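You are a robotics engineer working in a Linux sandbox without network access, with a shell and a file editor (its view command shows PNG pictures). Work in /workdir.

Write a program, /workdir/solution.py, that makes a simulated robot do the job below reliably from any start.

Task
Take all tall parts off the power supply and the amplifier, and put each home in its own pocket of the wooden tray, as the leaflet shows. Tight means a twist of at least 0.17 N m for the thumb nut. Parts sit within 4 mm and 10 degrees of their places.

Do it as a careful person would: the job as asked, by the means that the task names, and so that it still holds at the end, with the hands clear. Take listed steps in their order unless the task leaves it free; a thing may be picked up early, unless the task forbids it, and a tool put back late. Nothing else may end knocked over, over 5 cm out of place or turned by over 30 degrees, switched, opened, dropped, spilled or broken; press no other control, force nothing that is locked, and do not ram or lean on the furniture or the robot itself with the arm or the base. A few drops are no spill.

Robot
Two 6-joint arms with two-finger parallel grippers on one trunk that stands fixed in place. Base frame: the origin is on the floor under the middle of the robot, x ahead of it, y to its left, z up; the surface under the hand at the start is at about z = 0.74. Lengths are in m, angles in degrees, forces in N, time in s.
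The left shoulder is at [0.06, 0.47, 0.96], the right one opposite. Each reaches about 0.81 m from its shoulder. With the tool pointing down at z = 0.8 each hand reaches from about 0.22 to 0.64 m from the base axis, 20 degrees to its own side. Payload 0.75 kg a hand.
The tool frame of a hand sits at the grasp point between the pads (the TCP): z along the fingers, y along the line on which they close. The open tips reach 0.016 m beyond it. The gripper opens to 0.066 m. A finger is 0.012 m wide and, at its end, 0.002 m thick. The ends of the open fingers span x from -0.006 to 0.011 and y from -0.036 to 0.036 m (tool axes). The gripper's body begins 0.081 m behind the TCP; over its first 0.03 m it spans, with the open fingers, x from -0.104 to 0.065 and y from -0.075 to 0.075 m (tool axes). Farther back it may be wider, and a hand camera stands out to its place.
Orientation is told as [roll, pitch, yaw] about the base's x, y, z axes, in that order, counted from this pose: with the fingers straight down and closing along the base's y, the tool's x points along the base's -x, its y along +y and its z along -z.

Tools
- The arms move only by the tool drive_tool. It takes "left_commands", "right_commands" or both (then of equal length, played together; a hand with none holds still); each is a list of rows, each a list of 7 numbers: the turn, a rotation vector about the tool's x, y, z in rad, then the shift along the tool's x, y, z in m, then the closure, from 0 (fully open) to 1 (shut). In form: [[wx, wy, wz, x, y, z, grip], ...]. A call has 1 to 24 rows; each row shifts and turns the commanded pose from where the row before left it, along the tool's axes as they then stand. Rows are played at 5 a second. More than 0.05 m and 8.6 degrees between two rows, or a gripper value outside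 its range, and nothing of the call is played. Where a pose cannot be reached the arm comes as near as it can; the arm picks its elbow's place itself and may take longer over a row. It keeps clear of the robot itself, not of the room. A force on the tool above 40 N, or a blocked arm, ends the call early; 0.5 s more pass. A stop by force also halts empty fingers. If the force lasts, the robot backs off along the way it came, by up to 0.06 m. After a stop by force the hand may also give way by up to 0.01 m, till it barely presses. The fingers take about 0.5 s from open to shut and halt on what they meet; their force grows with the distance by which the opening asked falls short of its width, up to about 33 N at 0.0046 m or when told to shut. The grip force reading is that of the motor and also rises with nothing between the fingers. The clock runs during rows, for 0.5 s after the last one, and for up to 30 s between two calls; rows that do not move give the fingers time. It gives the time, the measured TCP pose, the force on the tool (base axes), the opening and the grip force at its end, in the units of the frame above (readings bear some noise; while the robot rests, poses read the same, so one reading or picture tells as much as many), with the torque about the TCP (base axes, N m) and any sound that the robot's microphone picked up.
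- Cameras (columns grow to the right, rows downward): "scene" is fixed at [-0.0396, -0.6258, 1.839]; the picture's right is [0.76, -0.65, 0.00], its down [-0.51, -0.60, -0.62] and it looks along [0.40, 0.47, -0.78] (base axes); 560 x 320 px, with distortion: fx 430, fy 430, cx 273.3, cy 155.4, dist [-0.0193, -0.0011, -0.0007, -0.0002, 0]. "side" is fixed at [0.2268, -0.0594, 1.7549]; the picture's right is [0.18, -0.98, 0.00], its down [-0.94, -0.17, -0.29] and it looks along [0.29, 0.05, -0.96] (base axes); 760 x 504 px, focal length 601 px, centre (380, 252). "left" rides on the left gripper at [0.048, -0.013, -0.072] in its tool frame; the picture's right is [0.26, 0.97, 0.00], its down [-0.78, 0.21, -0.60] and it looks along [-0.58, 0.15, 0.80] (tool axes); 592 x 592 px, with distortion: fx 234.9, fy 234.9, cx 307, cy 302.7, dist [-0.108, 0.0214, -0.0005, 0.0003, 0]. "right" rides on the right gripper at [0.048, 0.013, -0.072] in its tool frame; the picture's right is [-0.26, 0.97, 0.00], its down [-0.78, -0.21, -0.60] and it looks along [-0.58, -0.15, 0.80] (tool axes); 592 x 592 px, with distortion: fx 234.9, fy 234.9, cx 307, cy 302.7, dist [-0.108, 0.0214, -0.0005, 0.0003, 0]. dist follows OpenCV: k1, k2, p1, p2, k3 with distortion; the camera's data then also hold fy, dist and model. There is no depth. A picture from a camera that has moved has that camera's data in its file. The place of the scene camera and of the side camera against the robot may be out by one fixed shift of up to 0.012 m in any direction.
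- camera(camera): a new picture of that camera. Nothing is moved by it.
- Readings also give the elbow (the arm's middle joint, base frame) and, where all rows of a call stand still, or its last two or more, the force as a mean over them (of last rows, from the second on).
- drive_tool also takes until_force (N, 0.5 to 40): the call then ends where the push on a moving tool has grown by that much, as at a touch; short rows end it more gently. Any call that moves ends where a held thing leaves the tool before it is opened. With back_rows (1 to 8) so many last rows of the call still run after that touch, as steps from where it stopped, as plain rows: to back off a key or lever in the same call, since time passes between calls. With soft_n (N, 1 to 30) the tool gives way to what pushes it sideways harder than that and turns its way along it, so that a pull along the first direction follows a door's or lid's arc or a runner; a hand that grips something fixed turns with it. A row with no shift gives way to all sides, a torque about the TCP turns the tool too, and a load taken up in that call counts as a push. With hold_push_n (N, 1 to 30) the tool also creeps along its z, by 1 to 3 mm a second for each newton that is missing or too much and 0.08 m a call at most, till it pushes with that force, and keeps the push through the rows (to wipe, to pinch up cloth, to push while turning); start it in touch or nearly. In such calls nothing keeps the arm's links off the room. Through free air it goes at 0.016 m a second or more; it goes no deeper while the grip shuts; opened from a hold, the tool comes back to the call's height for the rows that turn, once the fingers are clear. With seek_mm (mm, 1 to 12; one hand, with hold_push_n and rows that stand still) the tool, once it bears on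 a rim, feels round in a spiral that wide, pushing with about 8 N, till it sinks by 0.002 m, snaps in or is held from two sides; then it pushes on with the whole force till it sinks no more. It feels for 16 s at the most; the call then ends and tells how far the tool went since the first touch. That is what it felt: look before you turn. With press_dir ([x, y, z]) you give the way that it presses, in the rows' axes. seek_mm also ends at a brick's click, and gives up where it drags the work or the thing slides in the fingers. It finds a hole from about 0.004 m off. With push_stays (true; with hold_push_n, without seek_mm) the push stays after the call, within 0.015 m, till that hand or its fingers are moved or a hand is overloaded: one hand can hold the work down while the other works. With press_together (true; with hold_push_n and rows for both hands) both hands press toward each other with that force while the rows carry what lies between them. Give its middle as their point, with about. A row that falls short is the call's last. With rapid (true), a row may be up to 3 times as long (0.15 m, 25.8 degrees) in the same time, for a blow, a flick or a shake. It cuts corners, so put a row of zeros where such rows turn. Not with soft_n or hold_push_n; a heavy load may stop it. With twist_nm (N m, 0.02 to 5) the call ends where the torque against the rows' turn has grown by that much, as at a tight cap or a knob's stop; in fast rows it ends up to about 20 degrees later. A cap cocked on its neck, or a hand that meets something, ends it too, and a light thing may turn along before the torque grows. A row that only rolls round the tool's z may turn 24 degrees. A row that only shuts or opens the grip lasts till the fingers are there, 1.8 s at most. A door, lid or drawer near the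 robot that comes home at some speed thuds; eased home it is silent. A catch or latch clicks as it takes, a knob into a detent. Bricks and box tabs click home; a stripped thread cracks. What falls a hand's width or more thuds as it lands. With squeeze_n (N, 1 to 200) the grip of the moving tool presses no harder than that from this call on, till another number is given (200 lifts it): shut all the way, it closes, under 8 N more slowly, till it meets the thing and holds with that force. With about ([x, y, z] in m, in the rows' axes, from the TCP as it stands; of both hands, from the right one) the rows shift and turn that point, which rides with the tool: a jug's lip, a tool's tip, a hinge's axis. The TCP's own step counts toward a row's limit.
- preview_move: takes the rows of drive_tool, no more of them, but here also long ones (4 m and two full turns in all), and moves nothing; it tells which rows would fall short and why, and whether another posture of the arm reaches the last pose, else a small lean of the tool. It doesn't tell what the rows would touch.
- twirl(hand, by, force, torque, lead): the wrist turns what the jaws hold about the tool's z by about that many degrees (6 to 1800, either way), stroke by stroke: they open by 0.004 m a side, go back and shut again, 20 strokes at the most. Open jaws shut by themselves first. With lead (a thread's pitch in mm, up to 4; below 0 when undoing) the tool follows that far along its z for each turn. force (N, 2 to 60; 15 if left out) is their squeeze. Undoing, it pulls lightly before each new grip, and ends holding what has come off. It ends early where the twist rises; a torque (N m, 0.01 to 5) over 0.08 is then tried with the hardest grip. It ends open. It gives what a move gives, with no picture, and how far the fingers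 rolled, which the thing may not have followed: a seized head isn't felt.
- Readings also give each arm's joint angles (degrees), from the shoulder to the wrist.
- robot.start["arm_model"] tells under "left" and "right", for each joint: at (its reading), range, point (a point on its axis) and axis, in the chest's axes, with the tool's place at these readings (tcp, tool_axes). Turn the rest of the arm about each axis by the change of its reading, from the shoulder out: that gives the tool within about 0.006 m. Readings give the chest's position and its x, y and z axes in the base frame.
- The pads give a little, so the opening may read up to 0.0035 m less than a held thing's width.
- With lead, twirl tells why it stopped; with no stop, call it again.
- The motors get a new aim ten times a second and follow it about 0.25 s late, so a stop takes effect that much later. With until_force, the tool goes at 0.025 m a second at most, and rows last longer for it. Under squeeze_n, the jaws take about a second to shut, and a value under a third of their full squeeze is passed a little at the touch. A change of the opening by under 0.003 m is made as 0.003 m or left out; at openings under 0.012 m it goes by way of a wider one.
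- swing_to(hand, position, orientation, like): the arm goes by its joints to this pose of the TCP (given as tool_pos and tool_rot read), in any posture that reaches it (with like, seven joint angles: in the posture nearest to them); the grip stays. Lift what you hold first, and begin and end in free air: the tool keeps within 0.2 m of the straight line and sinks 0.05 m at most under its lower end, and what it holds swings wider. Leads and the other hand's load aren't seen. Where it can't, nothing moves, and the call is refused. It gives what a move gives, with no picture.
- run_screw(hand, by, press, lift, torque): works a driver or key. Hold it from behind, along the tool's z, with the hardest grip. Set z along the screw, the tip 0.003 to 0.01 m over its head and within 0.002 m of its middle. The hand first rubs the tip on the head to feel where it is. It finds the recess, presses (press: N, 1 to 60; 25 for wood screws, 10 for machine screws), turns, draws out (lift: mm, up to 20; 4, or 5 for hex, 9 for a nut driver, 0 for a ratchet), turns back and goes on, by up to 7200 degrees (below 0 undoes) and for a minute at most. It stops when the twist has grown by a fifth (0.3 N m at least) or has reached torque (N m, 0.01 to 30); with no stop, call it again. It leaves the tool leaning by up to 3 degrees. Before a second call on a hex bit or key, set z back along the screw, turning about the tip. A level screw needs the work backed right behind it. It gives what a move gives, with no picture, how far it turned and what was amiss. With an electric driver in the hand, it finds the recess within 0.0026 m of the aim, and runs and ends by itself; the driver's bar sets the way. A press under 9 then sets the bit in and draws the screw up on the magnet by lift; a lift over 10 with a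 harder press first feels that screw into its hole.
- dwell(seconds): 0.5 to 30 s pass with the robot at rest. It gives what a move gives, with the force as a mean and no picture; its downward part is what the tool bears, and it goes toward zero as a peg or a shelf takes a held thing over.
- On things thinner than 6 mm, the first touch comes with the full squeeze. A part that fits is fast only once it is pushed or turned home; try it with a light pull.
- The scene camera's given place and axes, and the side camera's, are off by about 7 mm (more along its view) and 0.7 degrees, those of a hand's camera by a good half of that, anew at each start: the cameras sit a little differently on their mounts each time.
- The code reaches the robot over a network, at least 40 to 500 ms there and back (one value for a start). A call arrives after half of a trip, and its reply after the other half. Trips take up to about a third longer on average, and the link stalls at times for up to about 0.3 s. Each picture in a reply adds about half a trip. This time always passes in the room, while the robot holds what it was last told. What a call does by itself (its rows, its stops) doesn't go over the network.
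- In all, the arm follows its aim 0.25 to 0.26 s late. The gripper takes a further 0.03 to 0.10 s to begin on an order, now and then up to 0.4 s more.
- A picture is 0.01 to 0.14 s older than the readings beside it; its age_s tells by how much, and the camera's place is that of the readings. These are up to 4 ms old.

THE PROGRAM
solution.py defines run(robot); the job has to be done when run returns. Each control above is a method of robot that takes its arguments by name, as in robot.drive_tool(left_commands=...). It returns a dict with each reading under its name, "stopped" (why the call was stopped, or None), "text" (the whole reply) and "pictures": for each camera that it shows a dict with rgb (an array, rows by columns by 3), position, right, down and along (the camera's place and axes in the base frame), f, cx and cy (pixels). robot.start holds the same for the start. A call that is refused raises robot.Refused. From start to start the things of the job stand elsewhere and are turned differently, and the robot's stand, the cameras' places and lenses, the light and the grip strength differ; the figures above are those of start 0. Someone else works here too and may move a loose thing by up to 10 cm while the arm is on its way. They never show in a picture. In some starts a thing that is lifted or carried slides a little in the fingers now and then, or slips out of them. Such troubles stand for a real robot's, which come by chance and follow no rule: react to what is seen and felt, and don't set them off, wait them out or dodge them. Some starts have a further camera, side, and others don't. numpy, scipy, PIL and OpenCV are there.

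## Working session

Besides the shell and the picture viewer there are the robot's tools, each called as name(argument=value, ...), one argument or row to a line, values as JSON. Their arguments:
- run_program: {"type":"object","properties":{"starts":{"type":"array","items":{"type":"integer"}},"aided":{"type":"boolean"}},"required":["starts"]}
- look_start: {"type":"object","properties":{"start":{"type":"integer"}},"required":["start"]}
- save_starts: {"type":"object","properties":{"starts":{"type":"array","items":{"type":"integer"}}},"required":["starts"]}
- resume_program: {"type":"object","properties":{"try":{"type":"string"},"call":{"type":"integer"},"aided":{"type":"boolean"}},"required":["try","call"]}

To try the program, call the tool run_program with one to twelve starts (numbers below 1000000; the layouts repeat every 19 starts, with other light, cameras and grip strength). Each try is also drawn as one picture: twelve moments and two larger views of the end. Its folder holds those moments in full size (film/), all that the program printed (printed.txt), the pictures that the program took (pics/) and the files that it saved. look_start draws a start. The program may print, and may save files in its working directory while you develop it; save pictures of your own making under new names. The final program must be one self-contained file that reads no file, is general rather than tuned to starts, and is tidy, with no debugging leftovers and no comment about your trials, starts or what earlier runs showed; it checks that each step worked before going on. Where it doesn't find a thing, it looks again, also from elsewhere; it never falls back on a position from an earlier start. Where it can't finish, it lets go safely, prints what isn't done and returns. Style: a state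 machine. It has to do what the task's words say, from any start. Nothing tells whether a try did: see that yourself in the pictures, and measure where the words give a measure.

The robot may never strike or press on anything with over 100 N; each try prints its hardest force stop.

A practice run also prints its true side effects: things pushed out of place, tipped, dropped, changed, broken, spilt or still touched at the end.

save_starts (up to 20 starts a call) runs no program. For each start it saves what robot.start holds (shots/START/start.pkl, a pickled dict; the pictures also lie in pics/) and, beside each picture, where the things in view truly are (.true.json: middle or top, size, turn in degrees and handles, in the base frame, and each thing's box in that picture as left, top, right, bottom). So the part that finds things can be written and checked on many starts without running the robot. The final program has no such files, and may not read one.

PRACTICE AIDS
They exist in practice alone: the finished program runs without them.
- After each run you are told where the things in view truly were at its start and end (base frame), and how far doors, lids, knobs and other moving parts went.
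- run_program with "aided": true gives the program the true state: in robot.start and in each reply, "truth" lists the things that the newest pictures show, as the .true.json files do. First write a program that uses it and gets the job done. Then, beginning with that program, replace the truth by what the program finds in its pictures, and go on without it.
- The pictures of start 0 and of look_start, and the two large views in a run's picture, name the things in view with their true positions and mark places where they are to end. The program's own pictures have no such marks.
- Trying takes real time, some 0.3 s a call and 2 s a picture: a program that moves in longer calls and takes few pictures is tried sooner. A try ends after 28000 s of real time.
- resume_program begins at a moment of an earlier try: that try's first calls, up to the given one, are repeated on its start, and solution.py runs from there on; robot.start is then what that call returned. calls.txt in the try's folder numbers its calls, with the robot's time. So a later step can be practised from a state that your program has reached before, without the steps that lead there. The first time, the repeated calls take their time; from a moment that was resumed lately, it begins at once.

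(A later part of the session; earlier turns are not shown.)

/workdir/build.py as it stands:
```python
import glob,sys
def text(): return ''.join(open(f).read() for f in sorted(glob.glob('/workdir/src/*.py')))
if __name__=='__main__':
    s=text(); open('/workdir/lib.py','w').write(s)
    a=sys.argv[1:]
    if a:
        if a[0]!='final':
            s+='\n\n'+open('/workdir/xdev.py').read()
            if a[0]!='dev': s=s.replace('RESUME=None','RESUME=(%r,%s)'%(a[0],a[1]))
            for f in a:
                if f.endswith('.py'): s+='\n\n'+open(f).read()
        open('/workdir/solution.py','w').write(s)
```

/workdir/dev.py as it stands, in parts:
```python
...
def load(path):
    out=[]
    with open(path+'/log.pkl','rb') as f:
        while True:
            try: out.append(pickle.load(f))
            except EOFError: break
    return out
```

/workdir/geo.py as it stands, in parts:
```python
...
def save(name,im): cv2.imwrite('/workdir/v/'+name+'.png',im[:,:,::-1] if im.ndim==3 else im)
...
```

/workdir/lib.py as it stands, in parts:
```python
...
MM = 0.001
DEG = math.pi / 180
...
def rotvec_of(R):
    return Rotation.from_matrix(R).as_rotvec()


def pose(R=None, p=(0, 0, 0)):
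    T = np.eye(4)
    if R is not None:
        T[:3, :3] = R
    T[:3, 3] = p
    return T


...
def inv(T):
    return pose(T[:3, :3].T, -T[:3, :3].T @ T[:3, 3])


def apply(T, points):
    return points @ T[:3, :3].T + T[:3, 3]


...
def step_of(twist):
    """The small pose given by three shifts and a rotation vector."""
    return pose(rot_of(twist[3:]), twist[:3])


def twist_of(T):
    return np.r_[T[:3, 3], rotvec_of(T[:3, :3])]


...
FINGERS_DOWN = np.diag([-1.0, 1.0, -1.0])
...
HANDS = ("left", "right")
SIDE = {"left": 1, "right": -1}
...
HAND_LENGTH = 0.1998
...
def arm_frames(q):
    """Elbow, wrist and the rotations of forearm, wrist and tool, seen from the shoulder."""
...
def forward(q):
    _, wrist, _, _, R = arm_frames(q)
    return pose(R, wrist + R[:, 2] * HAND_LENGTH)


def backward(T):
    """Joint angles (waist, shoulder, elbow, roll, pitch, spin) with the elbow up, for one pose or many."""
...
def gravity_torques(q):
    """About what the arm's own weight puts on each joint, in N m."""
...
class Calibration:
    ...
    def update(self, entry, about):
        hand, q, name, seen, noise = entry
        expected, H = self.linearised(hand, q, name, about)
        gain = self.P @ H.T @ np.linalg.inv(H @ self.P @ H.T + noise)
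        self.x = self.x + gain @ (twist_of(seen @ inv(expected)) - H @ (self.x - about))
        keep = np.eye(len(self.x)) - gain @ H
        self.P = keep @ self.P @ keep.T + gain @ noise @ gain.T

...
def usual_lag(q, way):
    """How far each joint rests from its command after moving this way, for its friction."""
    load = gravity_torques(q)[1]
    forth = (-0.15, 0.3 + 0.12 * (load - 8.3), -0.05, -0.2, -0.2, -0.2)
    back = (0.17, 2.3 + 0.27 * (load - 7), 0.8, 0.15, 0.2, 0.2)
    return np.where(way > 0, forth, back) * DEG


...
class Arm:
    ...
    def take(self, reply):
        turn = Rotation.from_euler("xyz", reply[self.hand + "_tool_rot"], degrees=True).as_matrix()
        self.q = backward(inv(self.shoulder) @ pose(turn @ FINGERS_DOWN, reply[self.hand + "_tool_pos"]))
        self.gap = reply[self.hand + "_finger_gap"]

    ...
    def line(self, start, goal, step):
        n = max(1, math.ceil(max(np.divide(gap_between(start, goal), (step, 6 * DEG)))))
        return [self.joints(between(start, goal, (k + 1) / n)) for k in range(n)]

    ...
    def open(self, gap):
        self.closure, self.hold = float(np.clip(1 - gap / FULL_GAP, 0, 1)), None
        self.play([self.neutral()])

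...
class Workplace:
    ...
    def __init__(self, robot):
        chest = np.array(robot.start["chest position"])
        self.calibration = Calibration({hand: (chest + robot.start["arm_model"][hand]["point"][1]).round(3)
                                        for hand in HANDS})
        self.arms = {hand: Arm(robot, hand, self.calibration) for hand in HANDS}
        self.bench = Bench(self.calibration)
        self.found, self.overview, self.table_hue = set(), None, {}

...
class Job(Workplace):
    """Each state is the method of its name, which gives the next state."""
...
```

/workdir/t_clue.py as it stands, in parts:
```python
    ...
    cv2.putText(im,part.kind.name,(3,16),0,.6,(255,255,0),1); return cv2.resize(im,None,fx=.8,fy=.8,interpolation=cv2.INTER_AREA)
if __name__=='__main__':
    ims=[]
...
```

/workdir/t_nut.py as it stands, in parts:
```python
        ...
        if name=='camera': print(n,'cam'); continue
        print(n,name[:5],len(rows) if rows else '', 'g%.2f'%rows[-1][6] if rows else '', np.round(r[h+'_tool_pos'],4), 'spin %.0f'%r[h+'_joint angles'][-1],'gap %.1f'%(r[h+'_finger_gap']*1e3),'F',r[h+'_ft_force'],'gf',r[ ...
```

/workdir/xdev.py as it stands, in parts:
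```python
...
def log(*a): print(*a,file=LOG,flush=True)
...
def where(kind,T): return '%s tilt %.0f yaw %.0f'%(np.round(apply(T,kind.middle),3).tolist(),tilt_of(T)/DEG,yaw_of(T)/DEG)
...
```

```bash
cd /workdir; cat > t_replay.py <<'EOF'
"""replays a run's log through the code in lib (same version!) and dumps the arms' inner state at each call"""
import sys,pickle,numpy as np
sys.path.insert(0,'/workdir')
import importlib
L=importlib.import_module(sys.argv[2] if len(sys.argv)>2 else 'lib')
run=sys.argv[1]
f=open('runs/%s/log.pkl'%run,'rb')
class Refused(Exception): pass
class End(Exception): pass
out=[]
class Fake:
    Refused=Refused
    def __init__(s): s.start=pickle.load(f)[2]
    def __getattr__(s,name):
        def g(**kw):
            try: c,k,r,n=pickle.load(f)
            except EOFError: raise End()
            assert c==name,(c,name,n)
            if 'refused' in r: raise Refused(r['refused'])
            if name=='drive_tool':
                h='left' if 'left_commands' in kw else 'right'
                a=job.arms[h]
                assert np.allclose(kw[h+'_commands'],k[h+'_commands'],atol=1e-4),n
                fr=sys._getframe(1)
                out.append(dict(n=n,hand=h,q0=a.q.copy(),way=a.way.copy(),bias={w:b.copy() for w,b in a.bias.items()},cmd0=a.command.copy(),cmd=fr.f_locals['before'].copy(),
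                   commands=np.array(fr.f_locals['commands']),r={x:r[x] for x in r if x!='pictures'},caller=[sys._getframe(i).f_code.co_name for i in (2,3,4)],hold=a.hold and a.hold.kind.name))
            return r
        return g
job=L.Job(Fake())
try: job.run()
except End: pass
finally: pickle.dump(out,open('v/replay_%s.pkl'%run,'wb'))
print(len(out))
EOF
python3 build.py; cp lib.py lib020.py; (time python3 t_replay.py 020_start110 lib020 > /dev/null) 2>&1 | tail -5 & (time python3 t_replay.py 020_start108 lib020 >/dev/null) 2>&1 | tail -5; wait
```

```text
real	1m50.690s
user	1m47.053s
sys	0m0.857s

real	2m53.312s
user	3m3.209s
sys	0m1.391s
```

```bash
cd /workdir; ls -la v/replay_*; cat > t_rp.py <<'EOF'
import sys,pickle,numpy as np
from lib020 import *
o=pickle.load(open('v/replay_%s.pkl'%sys.argv[1],'rb')); a,b=int(sys.argv[2]),int(sys.argv[3])
f=lambda x:' '.join('%5.2f'%v for v in x/DEG)
for i,k in enumerate(o):
    if a<=k['n']<=b:
        h=k['hand']; r=k['r']
        turn = Rotation.from_euler("xyz", r[h + "_tool_rot"], degrees=True).as_matrix()
        q=backward(pose(None,-np.array([.06,.47*SIDE[h],.96]))@pose(turn@FINGERS_DOWN,r[h+'_tool_pos']))
        print(k['n'],h[0],k['caller'][0][:6].ljust(6),'| dq',f((q-k['q0'])[:3]),'| dc',f((k['cmd']-k['cmd0'])[:3]),'| e',f((q-k['cmd'])[:3]),'| b+',f(k['bias'][1][:3]),'| b-',f(k['bias'][-1][:3]),'| q',' '.join('%.0f'%v for v in q/DEG),'g %.1f'%gravity_torques(q)[1])
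EOF
python3 t_rp.py 020_start110 858 890
```

```text
-rw-r--r-- 1 agent agent 1857887 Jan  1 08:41 v/replay_020_start108.pkl
-rw-r--r-- 1 agent agent 2324588 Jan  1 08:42 v/replay_020_start110.pkl
858 r open   | dq -0.00 -0.03 -0.04 | dc  0.07  1.14  0.36 | e  0.04  2.57 -0.67 | b+  0.04  1.03 -0.99 | b-  0.02  0.89 -1.01 | q 58 52 58 2 38 -12 g 9.2
860 r follow | dq -14.52 -81.94 48.58 | dc -14.78 -81.81 49.13 | e  0.46  2.11 -0.68 | b+  0.04  1.03 -0.99 | b-  0.02  0.89 -1.01 | q 43 -30 107 -17 77 28 g 1.7
863 r follow | dq -19.61 66.14 -18.26 | dc -19.48 67.37 -18.91 | e  0.34  0.84 -0.13 | b+  0.04  1.03 -0.85 | b-  0.10  1.09 -1.01 | q 24 36 89 -38 62 115 g 7.3
865 r open   | dq  0.15  0.02  0.05 | dc  0.14 -1.38  0.23 | e  0.24  2.25 -0.48 | b+  0.04  0.81 -0.85 | b-  0.12  1.09 -0.98 | q 24 36 89 -37 63 115 g 7.3
866 r follow | dq -0.34  1.55  0.44 | dc -0.29  3.29  0.87 | e  0.19  0.51 -0.91 | b+  0.04  0.81 -0.85 | b-  0.12  1.09 -0.98 | q 24 38 89 -38 61 116 g 7.3
867 r follow | dq  0.17  0.33  0.29 | dc  0.40  0.29  0.00 | e -0.04  0.55 -0.62 | b+  0.04  0.52 -0.85 | b-  0.09  1.09 -0.98 | q 24 38 90 -39 60 117 g 7.3
868 r follow | dq -0.04  2.60 -0.30 | dc -0.36  2.38 -0.62 | e  0.28  0.77 -0.30 | b+  0.06  0.42 -0.85 | b-  0.09  1.09 -0.98 | q 24 41 89 -39 59 118 g 7.4
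869 r follow | dq -0.02 -0.73  0.34 | dc  0.00 -2.89  0.72 | e  0.26  2.93 -0.69 | b+  0.06  0.51 -0.85 | b-  0.09  1.09 -1.03 | q 24 40 90 -39 59 118 g 7.4
870 r follow | dq -0.01  0.75 -0.14 | dc  0.00  2.80 -0.67 | e  0.25  0.87 -0.15 | b+  0.06  0.51 -0.76 | b-  0.09  0.75 -1.03 | q 24 41 89 -40 58 118 g 7.4
871 r shut   | dq -0.04 -0.03 -0.00 | dc  0.16 -1.11  0.35 | e  0.05  1.95 -0.51 | b+  0.06  0.61 -0.76 | b-  0.09  0.75 -1.00 | q 24 41 89 -40 58 118 g 7.4
872 r follow | dq -0.00 -1.48  0.12 | dc  0.00 -2.42  0.00 | e  0.04  2.89 -0.38 | b+  0.06  0.61 -0.76 | b-  0.09  0.75 -1.00 | q 24 39 90 -39 59 117 g 7.4
873 r follow | dq  0.03 -1.23 -0.10 | dc  0.00 -1.17 -0.40 | e  0.08  2.82 -0.08 | b+  0.06  0.61 -0.76 | b-  0.09  0.75 -1.00 | q 24 38 89 -39 60 116 g 7.3
874 r follow | dq 19.46 11.55 -29.57 | dc 36.37 27.97 -52.34 | e -16.83 -13.60 22.69 | b+  0.06  0.61 -0.76 | b-  0.09  0.75 -1.00 | q 43 50 60 -26 59 68 g 8.8
875 r follow | dq 16.84 15.84 -25.27 | dc 36.37 27.97 -52.34 | e  0.01  2.24 -2.58 | b+  0.06  0.61 -0.76 | b-  0.09  0.75 -1.00 | q 60 65 35 -19 52 30 g 9.8
877 r follow | dq -0.45  2.26 -2.45 | dc -0.41  1.73 -2.10 | e  0.10  2.39 -2.28 | b+  0.09  0.97 -1.00 | b-  0.09  0.75 -1.00 | q 60 67 33 -17 52 30 g 9.8
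878 r follow | dq  0.21 -0.11  0.84 | dc  0.32 -2.35  0.86 | e -0.02  4.63 -2.30 | b+  0.09  1.33 -1.00 | b-  0.04  0.75 -1.24 | q 60 67 34 -18 52 30 g 9.8
879 r follow | dq -0.09 -0.36  0.57 | dc -0.27 -0.36  0.24 | e  0.16  4.63 -1.97 | b+  0.10  1.33 -1.24 | b-  0.04  1.11 -1.24 | q 60 67 34 -18 51 30 g 9.8
880 r follow | dq -0.01 -0.12  0.13 | dc  0.26 -0.28  0.24 | e -0.11  4.79 -2.08 | b+  0.10  1.33 -1.48 | b-  0.03  1.39 -1.24 | q 60 67 34 -18 52 30 g 9.8
881 r follow | dq  0.05  1.31 -1.09 | dc  0.03  3.77  0.25 | e -0.10  2.33 -3.43 | b+  0.08  1.33 -1.70 | b-  0.03  1.60 -1.24 | q 60 68 33 -19 51 30 g 9.8
882 r releas | dq -0.02  0.45 -3.67 | dc -0.17 -0.91 -2.34 | e  0.05  3.69 -4.76 | b+  0.08  1.33 -1.70 | b-  0.03  1.60 -1.24 | q 60 68 30 -18 54 29 g 9.9
883 r open   | dq -0.04  0.10 -2.93 | dc -0.02  0.45 -3.67 | e  0.02  3.35 -4.02 | b+  0.08  1.33 -1.70 | b-  0.03  1.60 -1.24 | q 60 69 27 -18 56 29 g 9.9
884 r follow | dq -0.12 -2.60 -1.78 | dc -0.20 -5.13 -1.30 | e  0.10  5.87 -4.50 | b+  0.08  1.33 -1.70 | b-  0.03  1.60 -1.24 | q 60 66 25 -16 61 26 g 9.8
885 r open   | dq -0.03  1.19 -5.57 | dc  0.05  2.45 -3.29 | e  0.02  4.61 -6.79 | b+  0.08  1.33 -1.94 | b- -0.00  1.96 -1.24 | q 60 67 19 -15 64 25 g 9.9
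887 r follow | dq -15.78 -97.94 88.81 | dc -16.50 -95.55 82.83 | e  0.89  1.94 -0.34 | b+  0.08  1.33 -1.94 | b- -0.00  1.96 -1.24 | q 44 -31 109 -18 77 28 g 1.6
890 l follow | dq -1.64 78.83 -53.95 | dc -2.16 78.36 -53.57 | e  0.33  0.73 -0.19 | b+  0.06  0.10 -0.39 | b- -0.05  0.16  0.14 | q -46 47 54 2 75 -6 g 8.7
```

```bash
cd /workdir; cat plot.py; cat > t_drift.py <<'EOF'
import sys,pickle,numpy as np,cv2
from lib020 import *
import geo
def series(run):
    o=pickle.load(open('v/replay_%s.pkl'%run,'rb')); out={'left':[],'right':[]}
    for i,k in enumerate(o):
        if k['caller'][0]!='follow' or k['r']['stopped']: continue
        if i+1<len(o) and np.allclose(o[i+1]['cmd'],k['cmd']) and o[i+1]['n']==k['n']+1 and np.allclose(o[i+1]['cmd0'],k['cmd0']): continue
        h=k['hand']; r=k['r']
        turn = Rotation.from_euler("xyz", r[h + "_tool_rot"], degrees=True).as_matrix()
        q=backward(pose(None,-np.array([.06,.47*SIDE[h],.96]))@pose(turn@FINGERS_DOWN,r[h+'_tool_pos']))
        true=q-usual_lag(q,k['way'])
        d=arm_frames(true)[1]-arm_frames(k['cmd'])[1]
        rv=rotvec_of(forward(true)[:3,:3]@forward(k['cmd'])[:3,:3].T)
        out[h].append((k['n'],*(d*1e3),*(rv/DEG),k['caller'][1]=='go'))
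    return {h:np.array(v) for h,v in out.items()}
ims=[]
for run in sys.argv[1:]:
    S=series(run)
    for h in HANDS:
        a=S[h]; im=np.full((260,1300,3),255,np.uint8)
        for y in range(-10,11,2): cv2.line(im,(0,130-y*12),(1300,130-y*12),(0,0,0) if y==0 else (220,220,220),1)
        for x in range(0,1100,100): cv2.putText(im,str(x),(int(x*1.2),255),0,.4,(0,0,0))
        for row in a:
            for j,c in enumerate(((255,0,0),(0,160,0),(0,0,255))):
                cv2.circle(im,(int(row[0]*1.2),int(130-row[1+j]*12)),2 if row[-1] else 1,c,-1)
        cv2.putText(im,run+' '+h,(3,14),0,.5,(0,0,0)); ims.append(im)
geo.save('drift',np.concatenate(ims))
EOF
python3 t_drift.py 020_start110 020_start108
```

```text
import numpy as np, cv2
def scatter(x,y,c,title,w=440,h=300,xl=None,yl=None):
    im=np.full((h,w,3),255,np.uint8); xl=xl or (np.min(x),np.max(x)); yl=yl or (np.min(y),np.max(y))
    X=lambda v:(35+(v-xl[0])/(xl[1]-xl[0]+1e-9)*(w-45)); Y=lambda v:(h-20-(v-yl[0])/(yl[1]-yl[0]+1e-9)*(h-40))
    for v in np.linspace(*xl,6): cv2.line(im,(int(X(v)),20),(int(X(v)),h-20),(225,225,225)); cv2.putText(im,'%.3g'%v,(int(X(v))-14,h-5),0,.35,(0,0,0),1,cv2.LINE_AA)
    for v in np.linspace(*yl,7): cv2.line(im,(35,int(Y(v))),(w-10,int(Y(v))),(225,225,225)); cv2.putText(im,'%.2g'%v,(1,int(Y(v))+4),0,.35,(0,0,0),1,cv2.LINE_AA)
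    cols=[(220,0,0),(0,0,220),(0,160,0),(230,140,0),(150,0,170),(0,170,170),(90,90,90),(0,0,0)]
    for a,b,k in zip(x,y,np.broadcast_to(c,len(x))): cv2.circle(im,(int(X(a)),int(np.clip(Y(b),2,h-2))),2,cols[int(k)%8],-1,cv2.LINE_AA)
    cv2.putText(im,title,(40,13),0,.42,(0,0,0),1,cv2.LINE_AA); return im
```

View /workdir/v/drift.png

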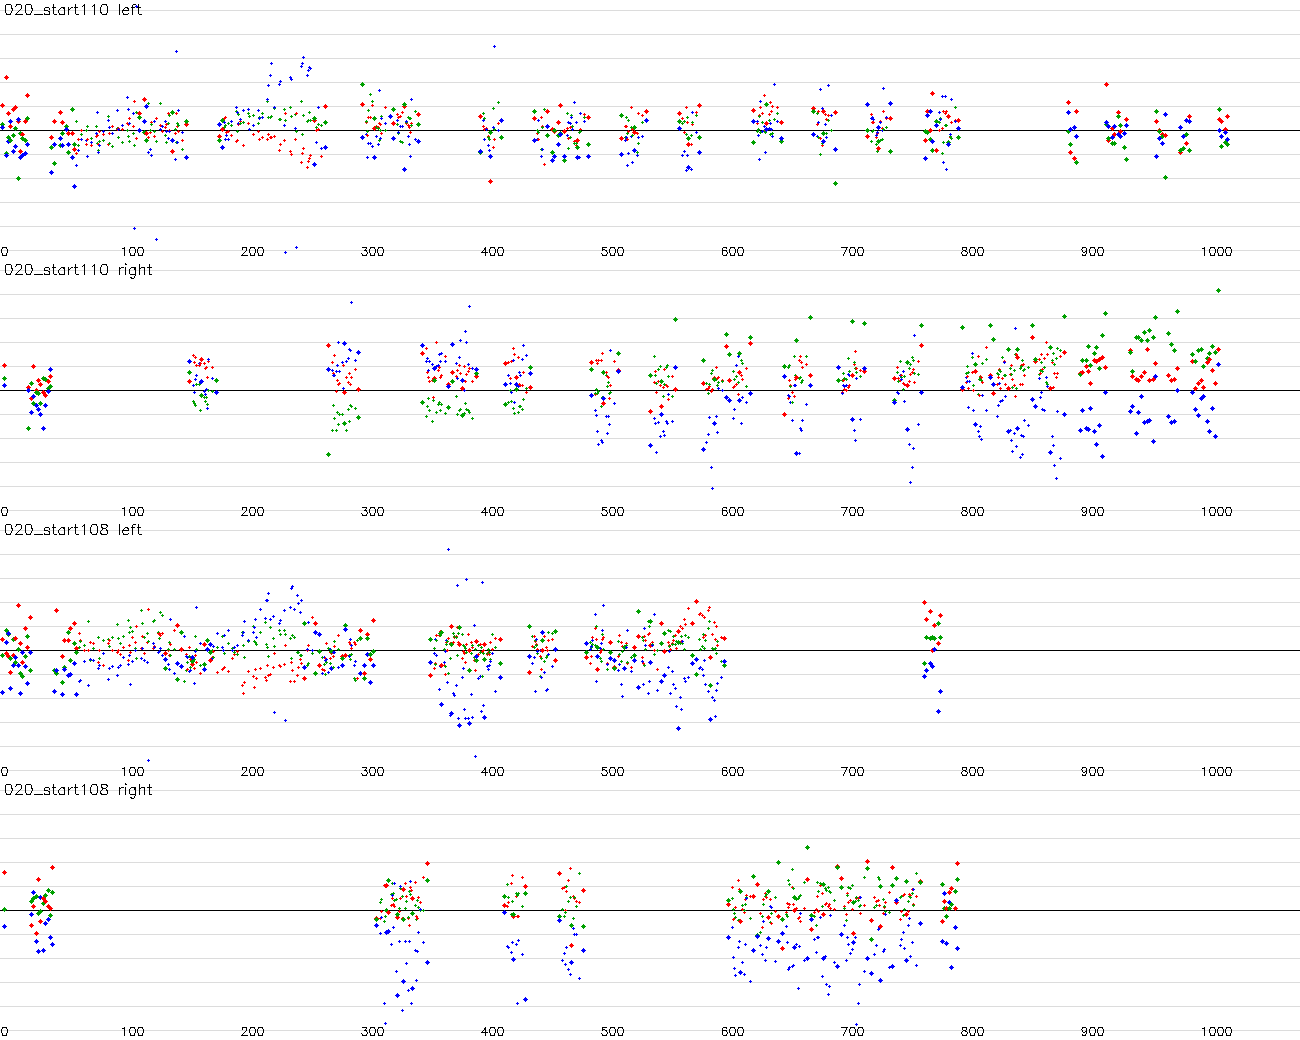

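```bash
cd /workdir; sed -n 866,872p runs/020_start110/calls.txt | cut -c1-400; cat > t_round.py <<'EOF'
import sys,pickle,numpy as np,cv2
from lib020 import *
from dev import load
import geo
run=sys.argv[1]
rows={}
with open('runs/%s/log.pkl'%run,'rb') as f:
    while True:
        try: c,kw,r,n=pickle.load(f)
        except EOFError: break
        if c in('drive_tool','swing_to'): rows[n]=(c,kw)
o={k['n']:k for k in pickle.load(open('v/replay_%s.pkl'%run,'rb'))}
for digits in (3,4,5):
  for h in HANDS:
    T=E=None; res=[]
    for n in sorted(rows):
        c,kw=rows[n]
        if c=='swing_to':
            if kw['hand']==h: T=E=pose(Rotation.from_euler("xyz",kw['orientation'],degrees=True).as_matrix()@FINGERS_DOWN,kw['position'])
        elif h+'_commands' in kw and T is not None:
            for row in kw[h+'_commands']:
                row=np.array(row); E=E@step_of(np.r_[row[3:6],row[:3]]); row=row.round(digits); T=T@step_of(np.r_[row[3:6],row[:3]])
            k=o[n]
            if k['caller'][0]!='follow' or k['r']['stopped'] or (n+1 in o and np.allclose(o[n+1]['cmd0'],k['cmd0']) and np.allclose(o[n+1]['cmd'],k['cmd'])): continue
            r=k['r']; turn = Rotation.from_euler("xyz", r[h + "_tool_rot"], degrees=True).as_matrix()
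            q=backward(pose(None,-np.array([.06,.47*SIDE[h],.96]))@pose(turn@FINGERS_DOWN,r[h+'_tool_pos']))
            d=arm_frames(q-usual_lag(q,k['way']))[1]-arm_frames(k['cmd'])[1]
            w=np.array([0,0,-HAND_LENGTH]); res.append(np.r_[d,apply(T,w)-apply(E,w)]*1e3)
    a=np.array(res); print(digits,h,'rms obs',a[:,:3].std(0).round(2),'rms pred',a[:,3:].std(0).round(2),'corr',[round(np.corrcoef(a[:,j],a[:,3+j])[0,1],2) for j in range(3)])
EOF
python3 t_round.py 020_start110; python3 t_round.py 020_start108
```

```text
866 1651.7 s drive_tool
867 1653.1 s drive_tool
868 1655.1 s drive_tool
869 1656.5 s drive_tool
870 1657.9 s drive_tool
871 1658.9 s drive_tool
872 1660.7 s drive_tool
3 left rms obs [1.22 1.19 2.46] rms pred [9.22 5.25 7.76] corr [np.float64(-0.39), np.float64(-0.07), np.float64(0.06)]
3 right rms obs [1.11 2.18 2.69] rms pred [10.64  5.28  4.68] corr [np.float64(0.03), np.float64(-0.58), np.float64(0.28)]
4 left rms obs [1.22 1.19 2.46] rms pred [0.7  0.5  1.43] corr [np.float64(0.45), np.float64(0.39), np.float64(0.37)]
4 right rms obs [1.11 2.18 2.69] rms pred [0.46 0.7  0.31] corr [np.float64(0.21), np.float64(0.65), np.float64(-0.01)]
5 left rms obs [1.22 1.19 2.46] rms pred [0.03 0.07 0.07] corr [np.float64(0.11), np.float64(-0.34), np.float64(-0.12)]
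5 right rms obs [1.11 2.18 2.69] rms pred [0.05 0.06 0.04] corr [np.float64(-0.14), np.float64(0.12), np.float64(0.22)]
3 left rms obs [1.43 1.19 2.71] rms pred [7.88 5.47 5.05] corr [np.float64(-0.15), np.float64(-0.32), np.float64(0.42)]
3 right rms obs [1.3  1.22 2.28] rms pred [3.98 3.48 2.57] corr [np.float64(0.02), np.float64(-0.22), np.float64(0.02)]
4 left rms obs [1.43 1.19 2.71] rms pred [0.76 0.74 1.46] corr [np.float64(0.57), np.float64(0.44), np.float64(0.48)]
4 right rms obs [1.3  1.22 2.28] rms pred [0.33 0.26 0.35] corr [np.float64(0.09), np.float64(-0.03), np.float64(0.13)]
5 left rms obs [1.43 1.19 2.71] rms pred [0.12 0.07 0.1 ] corr [np.float64(-0.47), np.float64(-0.03), np.float64(0.03)]
5 right rms obs [1.3  1.22 2.28] rms pred [0.04 0.03 0.04] corr [np.float64(-0.02), np.float64(0.06), np.float64(0.01)]
```

```bash
cd /workdir; cat > t_round2.py <<'EOF'
import sys,pickle,numpy as np,cv2
from lib020 import *
import geo
ims=[]
for run in sys.argv[1:]:
  rows={}
  with open('runs/%s/log.pkl'%run,'rb') as f:
    while True:
        try: c,kw,r,n=pickle.load(f)
        except EOFError: break
        if c in('drive_tool','swing_to'): rows[n]=(c,kw)
  o={k['n']:k for k in pickle.load(open('v/replay_%s.pkl'%run,'rb'))}
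  for h in HANDS:
    T=E=None; res=[]; sw=[]
    for n in sorted(rows):
        c,kw=rows[n]
        if c=='swing_to':
            if kw['hand']==h: T=E=pose(Rotation.from_euler("xyz",kw['orientation'],degrees=True).as_matrix()@FINGERS_DOWN,kw['position']); sw.append(n)
        elif h+'_commands' in kw and T is not None:
            for row in kw[h+'_commands']:
                row=np.array(row); E=E@step_of(np.r_[row[3:6],row[:3]]); row=row.round(4); T=T@step_of(np.r_[row[3:6],row[:3]])
            k=o[n]
            if k['caller'][0]!='follow' or k['r']['stopped'] or (n+1 in o and np.allclose(o[n+1]['cmd0'],k['cmd0']) and np.allclose(o[n+1]['cmd'],k['cmd'])): continue
            r=k['r']; turn = Rotation.from_euler("xyz", r[h + "_tool_rot"], degrees=True).as_matrix()
            q=backward(pose(None,-np.array([.06,.47*SIDE[h],.96]))@pose(turn@FINGERS_DOWN,r[h+'_tool_pos']))
            d=arm_frames(q-usual_lag(q,k['way']))[1]-arm_frames(k['cmd'])[1]
            w=np.array([0,0,-HAND_LENGTH]); res.append(np.r_[n/1e3,d,apply(T,w)-apply(E,w)]*1e3)
    a=np.array(res); im=np.full((260,1300,3),255,np.uint8)
    for y in range(-10,11,2): cv2.line(im,(0,130-y*12),(1300,130-y*12),(0,0,0) if y==0 else (220,220,220),1)
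    for x in range(0,1100,100): cv2.putText(im,str(x),(int(x*1.2),255),0,.4,(0,0,0))
    for n in sw: cv2.line(im,(int(n*1.2),0),(int(n*1.2),240),(150,150,150),1)
    for j,c in enumerate(((255,0,0),(0,160,0),(0,0,255))):
        for row in a: cv2.circle(im,(int(row[0]*1.2),int(130-row[1+j]*12)),1,c,-1)
        cv2.polylines(im,[np.c_[a[:,0]*1.2,130-a[:,4+j]*12].astype(np.int32)],False,c,1)
    cv2.putText(im,run+' '+h,(3,14),0,.5,(0,0,0)); ims.append(im)
geo.save('drift',np.concatenate(ims))
EOF
python3 t_round2.py 020_start110 020_start108; python3 t_rp.py 020_start110 340 500 | grep ' r ' | cut -c1-150 | awk 'NR%3==0'
```

```text
355 r follow | dq -0.16  3.01  1.06 | dc -0.24  3.72  1.82 | e -0.20  0.12 -0.88 | b+ -0.19 -0.29 -0.23 | b- -0.28 -0.19  0.26 | q 5 26 112 -5 41 4 g 
358 r follow | dq -0.04 -0.15  0.75 | dc -0.21 -2.01  1.52 | e -0.10  1.80 -0.21 | b+ -0.18 -0.14 -0.41 | b- -0.31 -0.19  0.06 | q 5 28 113 -5 39 4 g 
361 r follow | dq  0.08 -1.45  0.56 | dc  0.14 -1.42  1.09 | e -0.28  1.81  0.09 | b+ -0.18 -0.14 -0.31 | b- -0.30 -0.24  0.06 | q 5 25 113 -5 41 4 g 
365 r follow | dq  0.03 -0.11  1.20 | dc  0.15 -2.17  1.34 | e -0.35  2.73 -0.35 | b+ -0.12  0.19 -0.43 | b- -0.33 -0.24 -0.18 | q 38 54 60 -4 66 2 g 
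368 r follow | dq  0.03  0.62 -0.15 | dc  0.00  3.04 -0.85 | e -0.33  0.12  0.67 | b+ -0.18  0.19 -0.22 | b- -0.33 -0.19 -0.32 | q 38 54 60 -4 65 2 g 
371 r follow | dq -0.03 -2.97 -1.07 | dc -0.13 -4.26 -1.12 | e -0.17  2.87  0.16 | b+ -0.18  0.19 -0.22 | b- -0.33 -0.19 -0.32 | q 38 51 59 -5 70 2 g 
377 r follow | dq -22.20 56.04 -0.70 | dc -22.69 56.90 -1.08 | e  0.19 -0.19  0.28 | b+ -0.25  0.19 -0.12 | b- -0.33 -0.08 -0.45 | q 21 25 107 -5 47 5
381 r follow | dq -0.24  1.99  0.20 | dc -0.02  1.83  0.15 | e -0.19  0.06 -0.26 | b+ -0.25 -0.14 -0.17 | b- -0.20 -0.08 -0.48 | q 21 31 107 -5 42 4 g
384 r follow | dq  0.04 -1.60 -0.02 | dc  0.00 -1.34 -0.13 | e -0.12  1.72  0.51 | b+ -0.25 -0.07 -0.19 | b- -0.25 -0.08 -0.48 | q 21 28 107 -5 45 5 g
388 r follow | dq  0.14 -0.69  0.07 | dc  0.31 -2.50  0.00 | e -0.29  2.25  0.64 | b+ -0.24 -0.01 -0.19 | b- -0.26 -0.08 -0.23 | q 33 48 69 -5 61 -17 
391 r follow | dq -0.03  0.59 -0.10 | dc  0.00  1.06  0.00 | e -0.11 -0.30  0.55 | b+ -0.21 -0.18 -0.19 | b- -0.25 -0.30 -0.18 | q 33 49 69 -5 61 -17 
394 r follow | dq -0.03 -3.45 -0.30 | dc -0.16 -4.59 -0.99 | e -0.09  2.37  1.00 | b+ -0.21 -0.18 -0.19 | b- -0.25 -0.30 -0.18 | q 33 46 69 -5 64 -17 
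421 r follow | dq 12.61 85.63 -57.95 | dc 13.25 86.07 -58.94 | e -0.40  0.42  0.68 | b+ -0.12 -0.18 -0.35 | b- -0.25  0.06 -0.03 | q 56 55 49 -3 64 -5
425 r follow | dq  0.21  1.54  0.22 | dc  0.04  1.44  0.27 | e -0.24  0.51 -0.34 | b+ -0.19 -0.02 -0.31 | b- -0.25  0.06 -0.07 | q 57 59 50 -4 61 -4 g
428 r follow | dq -0.03 -1.04 -0.59 | dc  0.00 -2.20 -0.78 | e -0.21  2.92  0.30 | b+ -0.16  0.05 -0.30 | b- -0.25  0.13 -0.07 | q 57 57 49 -4 62 -4 g
432 r follow | dq -0.52  1.60  0.88 | dc -0.15  1.34  1.30 | e -0.19  0.41 -0.52 | b+ -0.16  0.07 -0.29 | b- -0.19  0.13 -0.07 | q 27 38 90 -2 40 -11 
435 r follow | dq -0.03  0.04 -0.03 | dc  0.00  0.20 -0.06 | e -0.35 -0.14  0.90 | b+ -0.16 -0.05 -0.21 | b- -0.24 -0.07 -0.01 | q 27 38 91 -2 40 -11 
438 r open   | dq -0.00 -0.15 -0.02 | dc -0.00  0.03 -0.07 | e -0.20  1.04  0.27 | b+ -0.16 -0.24 -0.21 | b- -0.24 -0.07  0.03 | q 27 39 90 -1 38 -11 
442 r follow | dq 16.61 -64.77 17.24 | dc 16.32 -64.99 18.18 | e  0.22  1.20 -0.53 | b+ -0.16 -0.24 -0.21 | b- -0.24 -0.21 -0.01 | q 44 -30 107 -17 78
496 r follow | dq  0.20  0.36  2.33 | dc  0.05  2.02  1.80 | e -0.13  0.42  0.27 | b+ -0.03  0.12 -0.31 | b- -0.24  0.11 -0.25 | q 57 56 50 -3 63 -4 g
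499 r follow | dq -0.02 -0.08 -0.01 | dc -0.01 -0.26  0.12 | e -0.04  3.63 -0.57 | b+ -0.02  0.37 -0.20 | b- -0.22  0.37 -0.45 | q 57 58 49 -3 61 -4 g
```

View /workdir/v/drift.png

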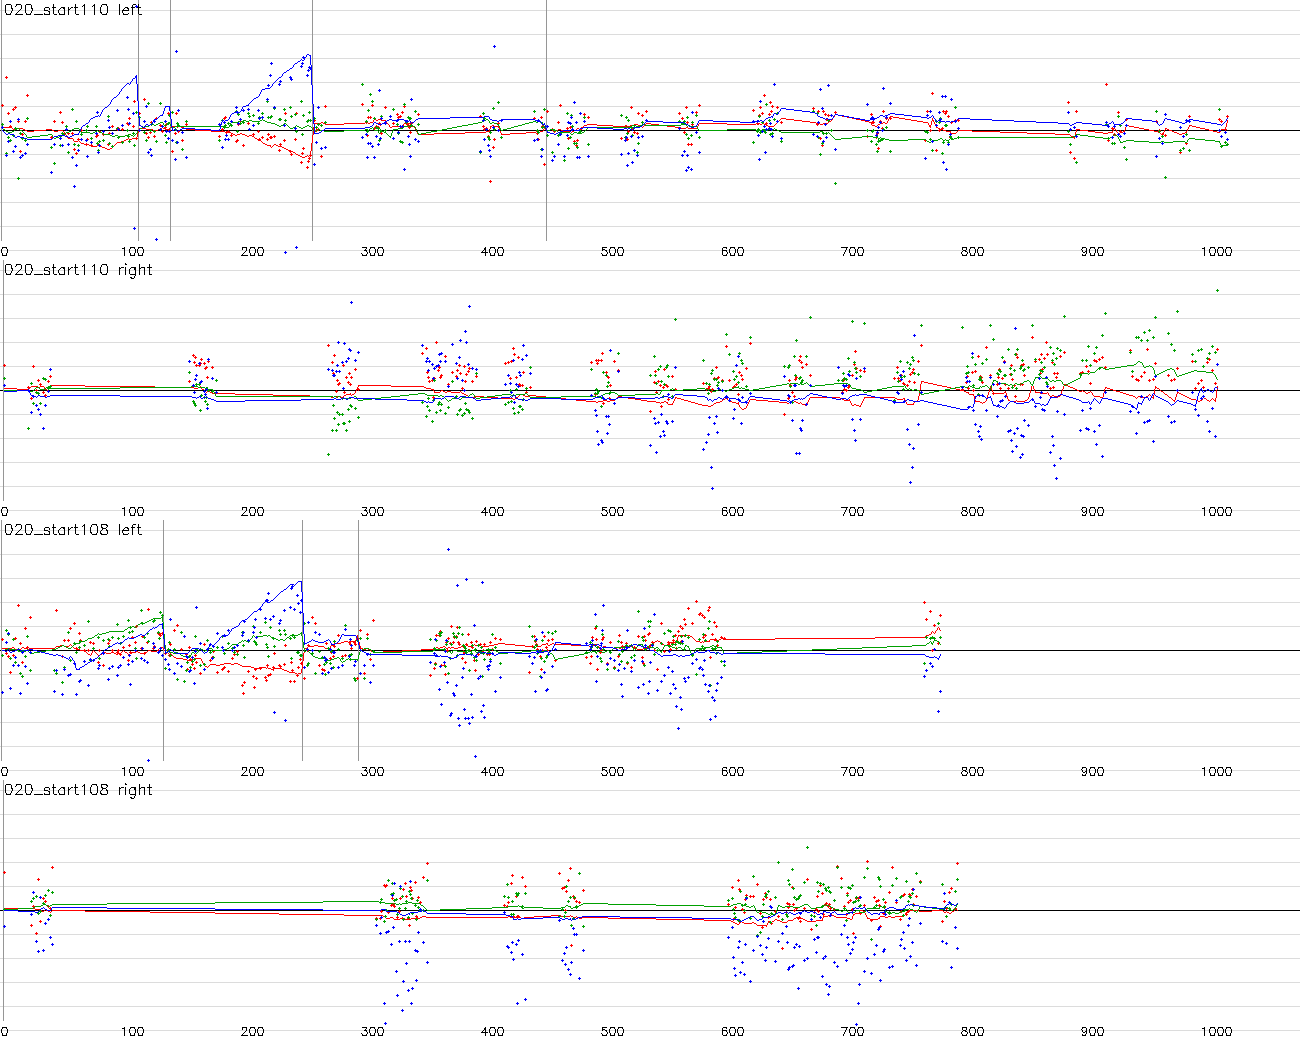

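```bash
cd /workdir; cat > t_exact.py <<'EOF'
"""per call: exact commanded pose (rows rounded to 4 digits) and the measured pose"""
import sys,pickle,numpy as np,os
from lib020 import *
def table(run):
    p='v/exact_%s.pkl'%run
    if os.path.exists(p): return pickle.load(open(p,'rb'))
    T={h:None for h in HANDS}; seg={h:0 for h in HANDS}; M={}; out=[]
    with open('runs/%s/log.pkl'%run,'rb') as f:
        while True:
            try: c,kw,r,n=pickle.load(f)
            except EOFError: break
            if c=='start': sh={h:(np.array(r['chest position'])+r['arm_model'][h]['point'][1]).round(3) for h in HANDS}
            if 'refused' in r or c=='camera': continue
            now={h:pose(None,-sh[h])@pose(Rotation.from_euler("xyz",r[h+"_tool_rot"],degrees=True).as_matrix()@FINGERS_DOWN,r[h+'_tool_pos']) for h in HANDS if h+'_tool_pos' in r}
            if c=='swing_to':
                h=kw['hand']; T[h]=pose(None,-sh[h])@pose(Rotation.from_euler("xyz",kw['orientation'],degrees=True).as_matrix()@FINGERS_DOWN,kw['position']); seg[h]+=1
                out.append(dict(n=n,hand=h,seg=seg[h],swing=True,path=np.array([T[h]]),M0=M[h],M=now[h],text=r['text'],t=r['t']))
            elif c=='drive_tool':
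                h='left' if 'left_commands' in kw else 'right'
                if T[h] is not None:
                    path=[T[h]]
                    for row in np.array(kw[h+'_commands']).round(4): path.append(path[-1]@step_of(np.r_[row[3:6],row[:3]]))
                    T[h]=None if r['stopped'] else path[-1]
                    if not r['stopped']: out.append(dict(n=n,hand=h,seg=seg[h],swing=False,path=np.array(path),M0=M[h],M=now[h],F=r[h+'_ft_force'],gf=r[h+'_grip_force'],gap=r[h+'_finger_gap'],ja=r[h+'_joint angles'],t=r['t'],text=r['text'][:200]))
            M.update(now)
    pickle.dump(out,open(p,'wb')); return out
if __name__=='__main__':
    from scipy.optimize import least_squares
    for run in sys.argv[1:]:
        tb=table(run)
        for h in HANDS:
            ks=[k for k in tb if k['hand']==h and not k['swing'] and len(k['path'])>3 and np.allclose(k['path'][-1],k['path'][-3],atol=2e-4)]
            segs=sorted({k['seg'] for k in ks if sum(j['seg']==k['seg'] for j in ks)>25}); ks=[k for k in ks if k['seg'] in segs]
            C=np.array([k['path'][-1] for k in ks]); q=backward(np.array([k['M'] for k in ks])); dq=q-backward(np.array([k['M0'] for k in ks]))
            dlast=np.array([ (lambda Q:[ (Q[-1,j]-Q[max([i for i in range(len(Q)) if abs(Q[i,j]-Q[-1,j])>.5*DEG] or [0]),j]) for j in range(6)])(backward(k['path'])) for k in ks])
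            way=np.sign(dlast); ok=(np.abs(dq)>.5*DEG)&(np.abs(dlast)>.5*DEG)
            G=np.array([gravity_torques(x) for x in q]); si=np.array([segs.index(k['seg']) for k in ks])
            org=np.array([[k for k in tb if k['hand']==h and k['seg']==s][0]['path'][0][:3,3] for s in segs])
            def res(x,useD):
                D=np.array([pose(None,org[i])@step_of(x[24+6*i:30+6*i]*np.r_[[MM]*3,[DEG]*3]*useD)@pose(None,-org[i]) for i in range(len(segs))])
                e=(q-backward(D[si]@C))/DEG
                m=np.where(way>0,x[:6]+x[12:18]*G,x[6:12]+x[18:24]*G)
                return np.r_[((e-m)*ok).ravel(),x[12:24]*.05,x[24:]*.05]
            for useD in (0,1):
                s=least_squares(res,np.zeros(24+6*len(segs)),args=(useD,),loss='soft_l1',f_scale=.3); r=s.fun[:ok.size].reshape(ok.shape)
                print(run,h,useD,'rms',np.sqrt((r**2).sum(0)/ok.sum(0)).round(2),*(s.x[24:].reshape(-1,6).round(1).tolist() if useD else []))
            x=s.x; print('     +',x[:6].round(2),x[13:17].round(2),'\n     -',x[6:12].round(2),x[19:23].round(2))
EOF
python3 t_exact.py 020_start110 020_start108 020_start106 020_start111; python3 -c "
from t_exact import *
for k in table('020_start110'):
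    if k['swing']: print(k['n'],k['hand'],(twist_of(inv(k['path'][0])@k['M'])*np.r_[[1e3]*3,[1/DEG]*3]).round(1),((backward(k['M'])-backward(k['path'][0]))/DEG).round(2),k['text'][:150].replace('\n',' '))
"
```

```text
020_start110 left 0 rms [0.27 0.25 0.44 0.22 0.35 0.35]
020_start110 left 1 rms [0.24 0.23 0.41 0.18 0.32 0.31] [0.3, -0.3, -1.1, -0.0, 0.1, 0.0] [0.3, -0.5, -0.8, -0.1, -0.2, -0.1] [-0.1, 0.2, -1.9, -0.0, 0.1, -0.2] [-0.2, 0.6, -2.2, 0.1, 0.0, 0.0]
     + [-0.15 -0.6   0.47 -0.13 -0.11 -0.2 ] [ 0.11 -0.2   0.46  0.5 ] 
     - [0.13 0.66 1.16 0.17 0.28 0.25] [ 0.24 -0.18  0.47  0.53]
020_start110 right 0 rms [0.32 0.53 0.71 0.38 0.44 0.51]
020_start110 right 1 rms [0.26 0.46 0.62 0.29 0.39 0.34] [1.6, 2.0, 2.4, -0.2, 0.2, -0.2]
     + [-0.18 -0.49 -1.29 -0.49 -0.53 -0.09] [0.13 0.45 0.53 0.2 ] 
     - [ 0.15  0.49 -1.01 -0.14  0.02  0.23] [ 0.27  0.62  0.37 -0.31]
020_start108 left 0 rms [0.21 0.28 0.39 0.23 0.32 0.34]
020_start108 left 1 rms [0.19 0.27 0.37 0.2  0.31 0.28] [-0.3, 0.5, -0.8, 0.1, -0.1, -0.1] [-0.3, 0.3, 0.2, -0.1, -0.0, 0.1] [-0.4, 0.1, 0.0, -0.1, -0.1, -0.2]
     + [-0.12 -0.16 -0.01 -0.2  -0.11 -0.21] [ 0.07 -0.01  0.48  0.38] 
     - [0.11 0.72 0.87 0.04 0.18 0.07] [ 0.27 -0.09  0.44  0.3 ]
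020_start108 right 0 rms [0.25 0.26 0.46 0.2  0.29 0.31]
020_start108 right 1 rms [0.22 0.26 0.46 0.19 0.28 0.29] [0.7, 0.8, -1.4, -0.1, 0.1, 0.1]
     + [-0.09 -0.03 -0.67 -0.18 -0.24 -0.12] [ 0.04  0.26  0.68 -0.24] 
     - [-0.02  0.66 -0.86 -0.03  0.12  0.13] [0.28 0.49 0.56 0.04]
020_start106 left 0 rms [0.3  0.25 0.44 0.24 0.33 0.35]
020_start106 left 1 rms [0.22 0.23 0.39 0.19 0.31 0.28] [-0.2, 0.6, 0.5, -0.1, -0.1, 0.1] [0.4, -0.3, 0.5, -0.0, -0.3, -0.2] [-0.8, 0.1, 0.5, -0.1, -0.2, 0.2]
     + [-0.17 -0.42  0.06 -0.11 -0.3  -0.15] [ 0.1  -0.02  0.24  0.36] 
     - [ 0.18  0.95 -0.57  0.12  0.21  0.19] [0.24 0.38 0.81 0.47]
020_start106 right 0 rms [0.31 0.24 0.36 0.29 0.29 0.36]
020_start106 right 1 rms [0.31 0.22 0.35 0.27 0.28 0.35] [0.4, 0.4, 1.1, -0.1, 0.2, -0.2]
     + [-0.08 -0.29 -0.76 -0.31 -0.56 -0.12] [0.07 0.31 0.12 0.39] 
     - [ 0.26  0.43 -0.27 -0.05 -0.15  0.11] [0.28 0.4  0.44 0.47]
020_start111 left 0 rms [0.22 0.25 0.43 0.17 0.34 0.25]
020_start111 left 1 rms [0.19 0.21 0.36 0.16 0.29 0.23] [-0.2, 0.2, 0.3, -0.1, -0.1, 0.1] [-0.9, 0.2, -0.0, -0.1, -0.0, 0.0] [1.1, -0.2, 0.6, 0.0, -0.0, -0.1]
     + [-0.26  0.08 -0.24 -0.1  -0.3  -0.17] [0.04 0.04 0.51 0.73] 
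     - [0.15 0.77 0.28 0.23 0.18 0.2 ] [0.25 0.14 0.12 0.57]
020_start111 right 0 rms [0.17 0.16 0.33 0.2  0.26 0.27]
020_start111 right 1 rms [0.17 0.16 0.33 0.19 0.26 0.26] [0.0, 0.0, 0.9, 0.1, 0.1, -0.0]
     + [-0.1  -0.35  0.57 -0.24 -0.33 -0.02] [ 0.09 -0.12  0.69  0.54] 
     - [ 0.12  0.78  2.59  0.11 -0.04  0.26] [ 0.27 -0.56 -0.15  0.37]
1 left [ 0.2  0.3 10.2 -1.1  1.  -0. ] [ 0.05  1.08  0.36 -0.1   0.08  0.04] t: 0.8 left_tool_pos: [0.331, 0.1254, 1.0227] left_tool_rot: [0.6, 0.5, 0.0] left_ft_force: [-1.2, 1.7, -0.9] left_torque: [0.18, 0.01, 0.03] left_fin
3 right [ 0.  -0.1  8.6  1.   0.9  0.1] [-0.03  0.91  0.43  0.05  0.03  0.06] t: 4.4 left_tool_pos: [0.2906, 0.3217, 1.137] left_tool_rot: [0.3, -27.3, -15.1] left_ft_force: [4.7, -5.7, 7.2] left_torque: [0.15, 0.33, 0.07] left_
115 left [-4.3  4.1 15.9 -1.1 -1.7  0.1] [-0.05  1.54  0.45 -0.05  0.06  0.01] t: 296.0 left_tool_pos: [0.5607, 0.3325, 0.8744] left_tool_rot: [-3.3, 0.8, 132.7] left_ft_force: [3.4, -1.9, -0.1] left_torque: [-0.01, 0.25, 0.06] l
142 left [-3.5  2.8 15.2 -0.8 -1.4  0.1] [ 0.    1.52  0.34  0.01 -0.23 -0.02] t: 361.8 left_tool_pos: [0.5591, 0.3326, 0.8564] left_tool_rot: [-2.9, 0.4, 132.1] left_ft_force: [11.5, -3.7, 0.1] left_torque: [0.03, 0.27, 0.05] le
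260 left [-4.   2.4  8.9 -0.7 -1.3  0.1] [0.04 1.02 0.36 0.04 0.07 0.09] t: 632.7 left_tool_pos: [0.4545, 0.3327, 0.8685] left_tool_rot: [-2.9, 1.0, 127.8] left_ft_force: [-3.9, 1.2, -1.2] left_torque: [-0.04, 0.03, -0.03] 
455 left [ 5.8 -3.2 17.7  0.8  1.9  0.3] [0.01 1.49 0.58 0.05 0.   0.21] t: 945.5 left_tool_pos: [0.4862, 0.0758, 0.8666] left_tool_rot: [3.9, -3.0, -69.0] left_ft_force: [-6.5, 6.5, -1.5] left_torque: [-0.21, -0.16, 0.01] 
```

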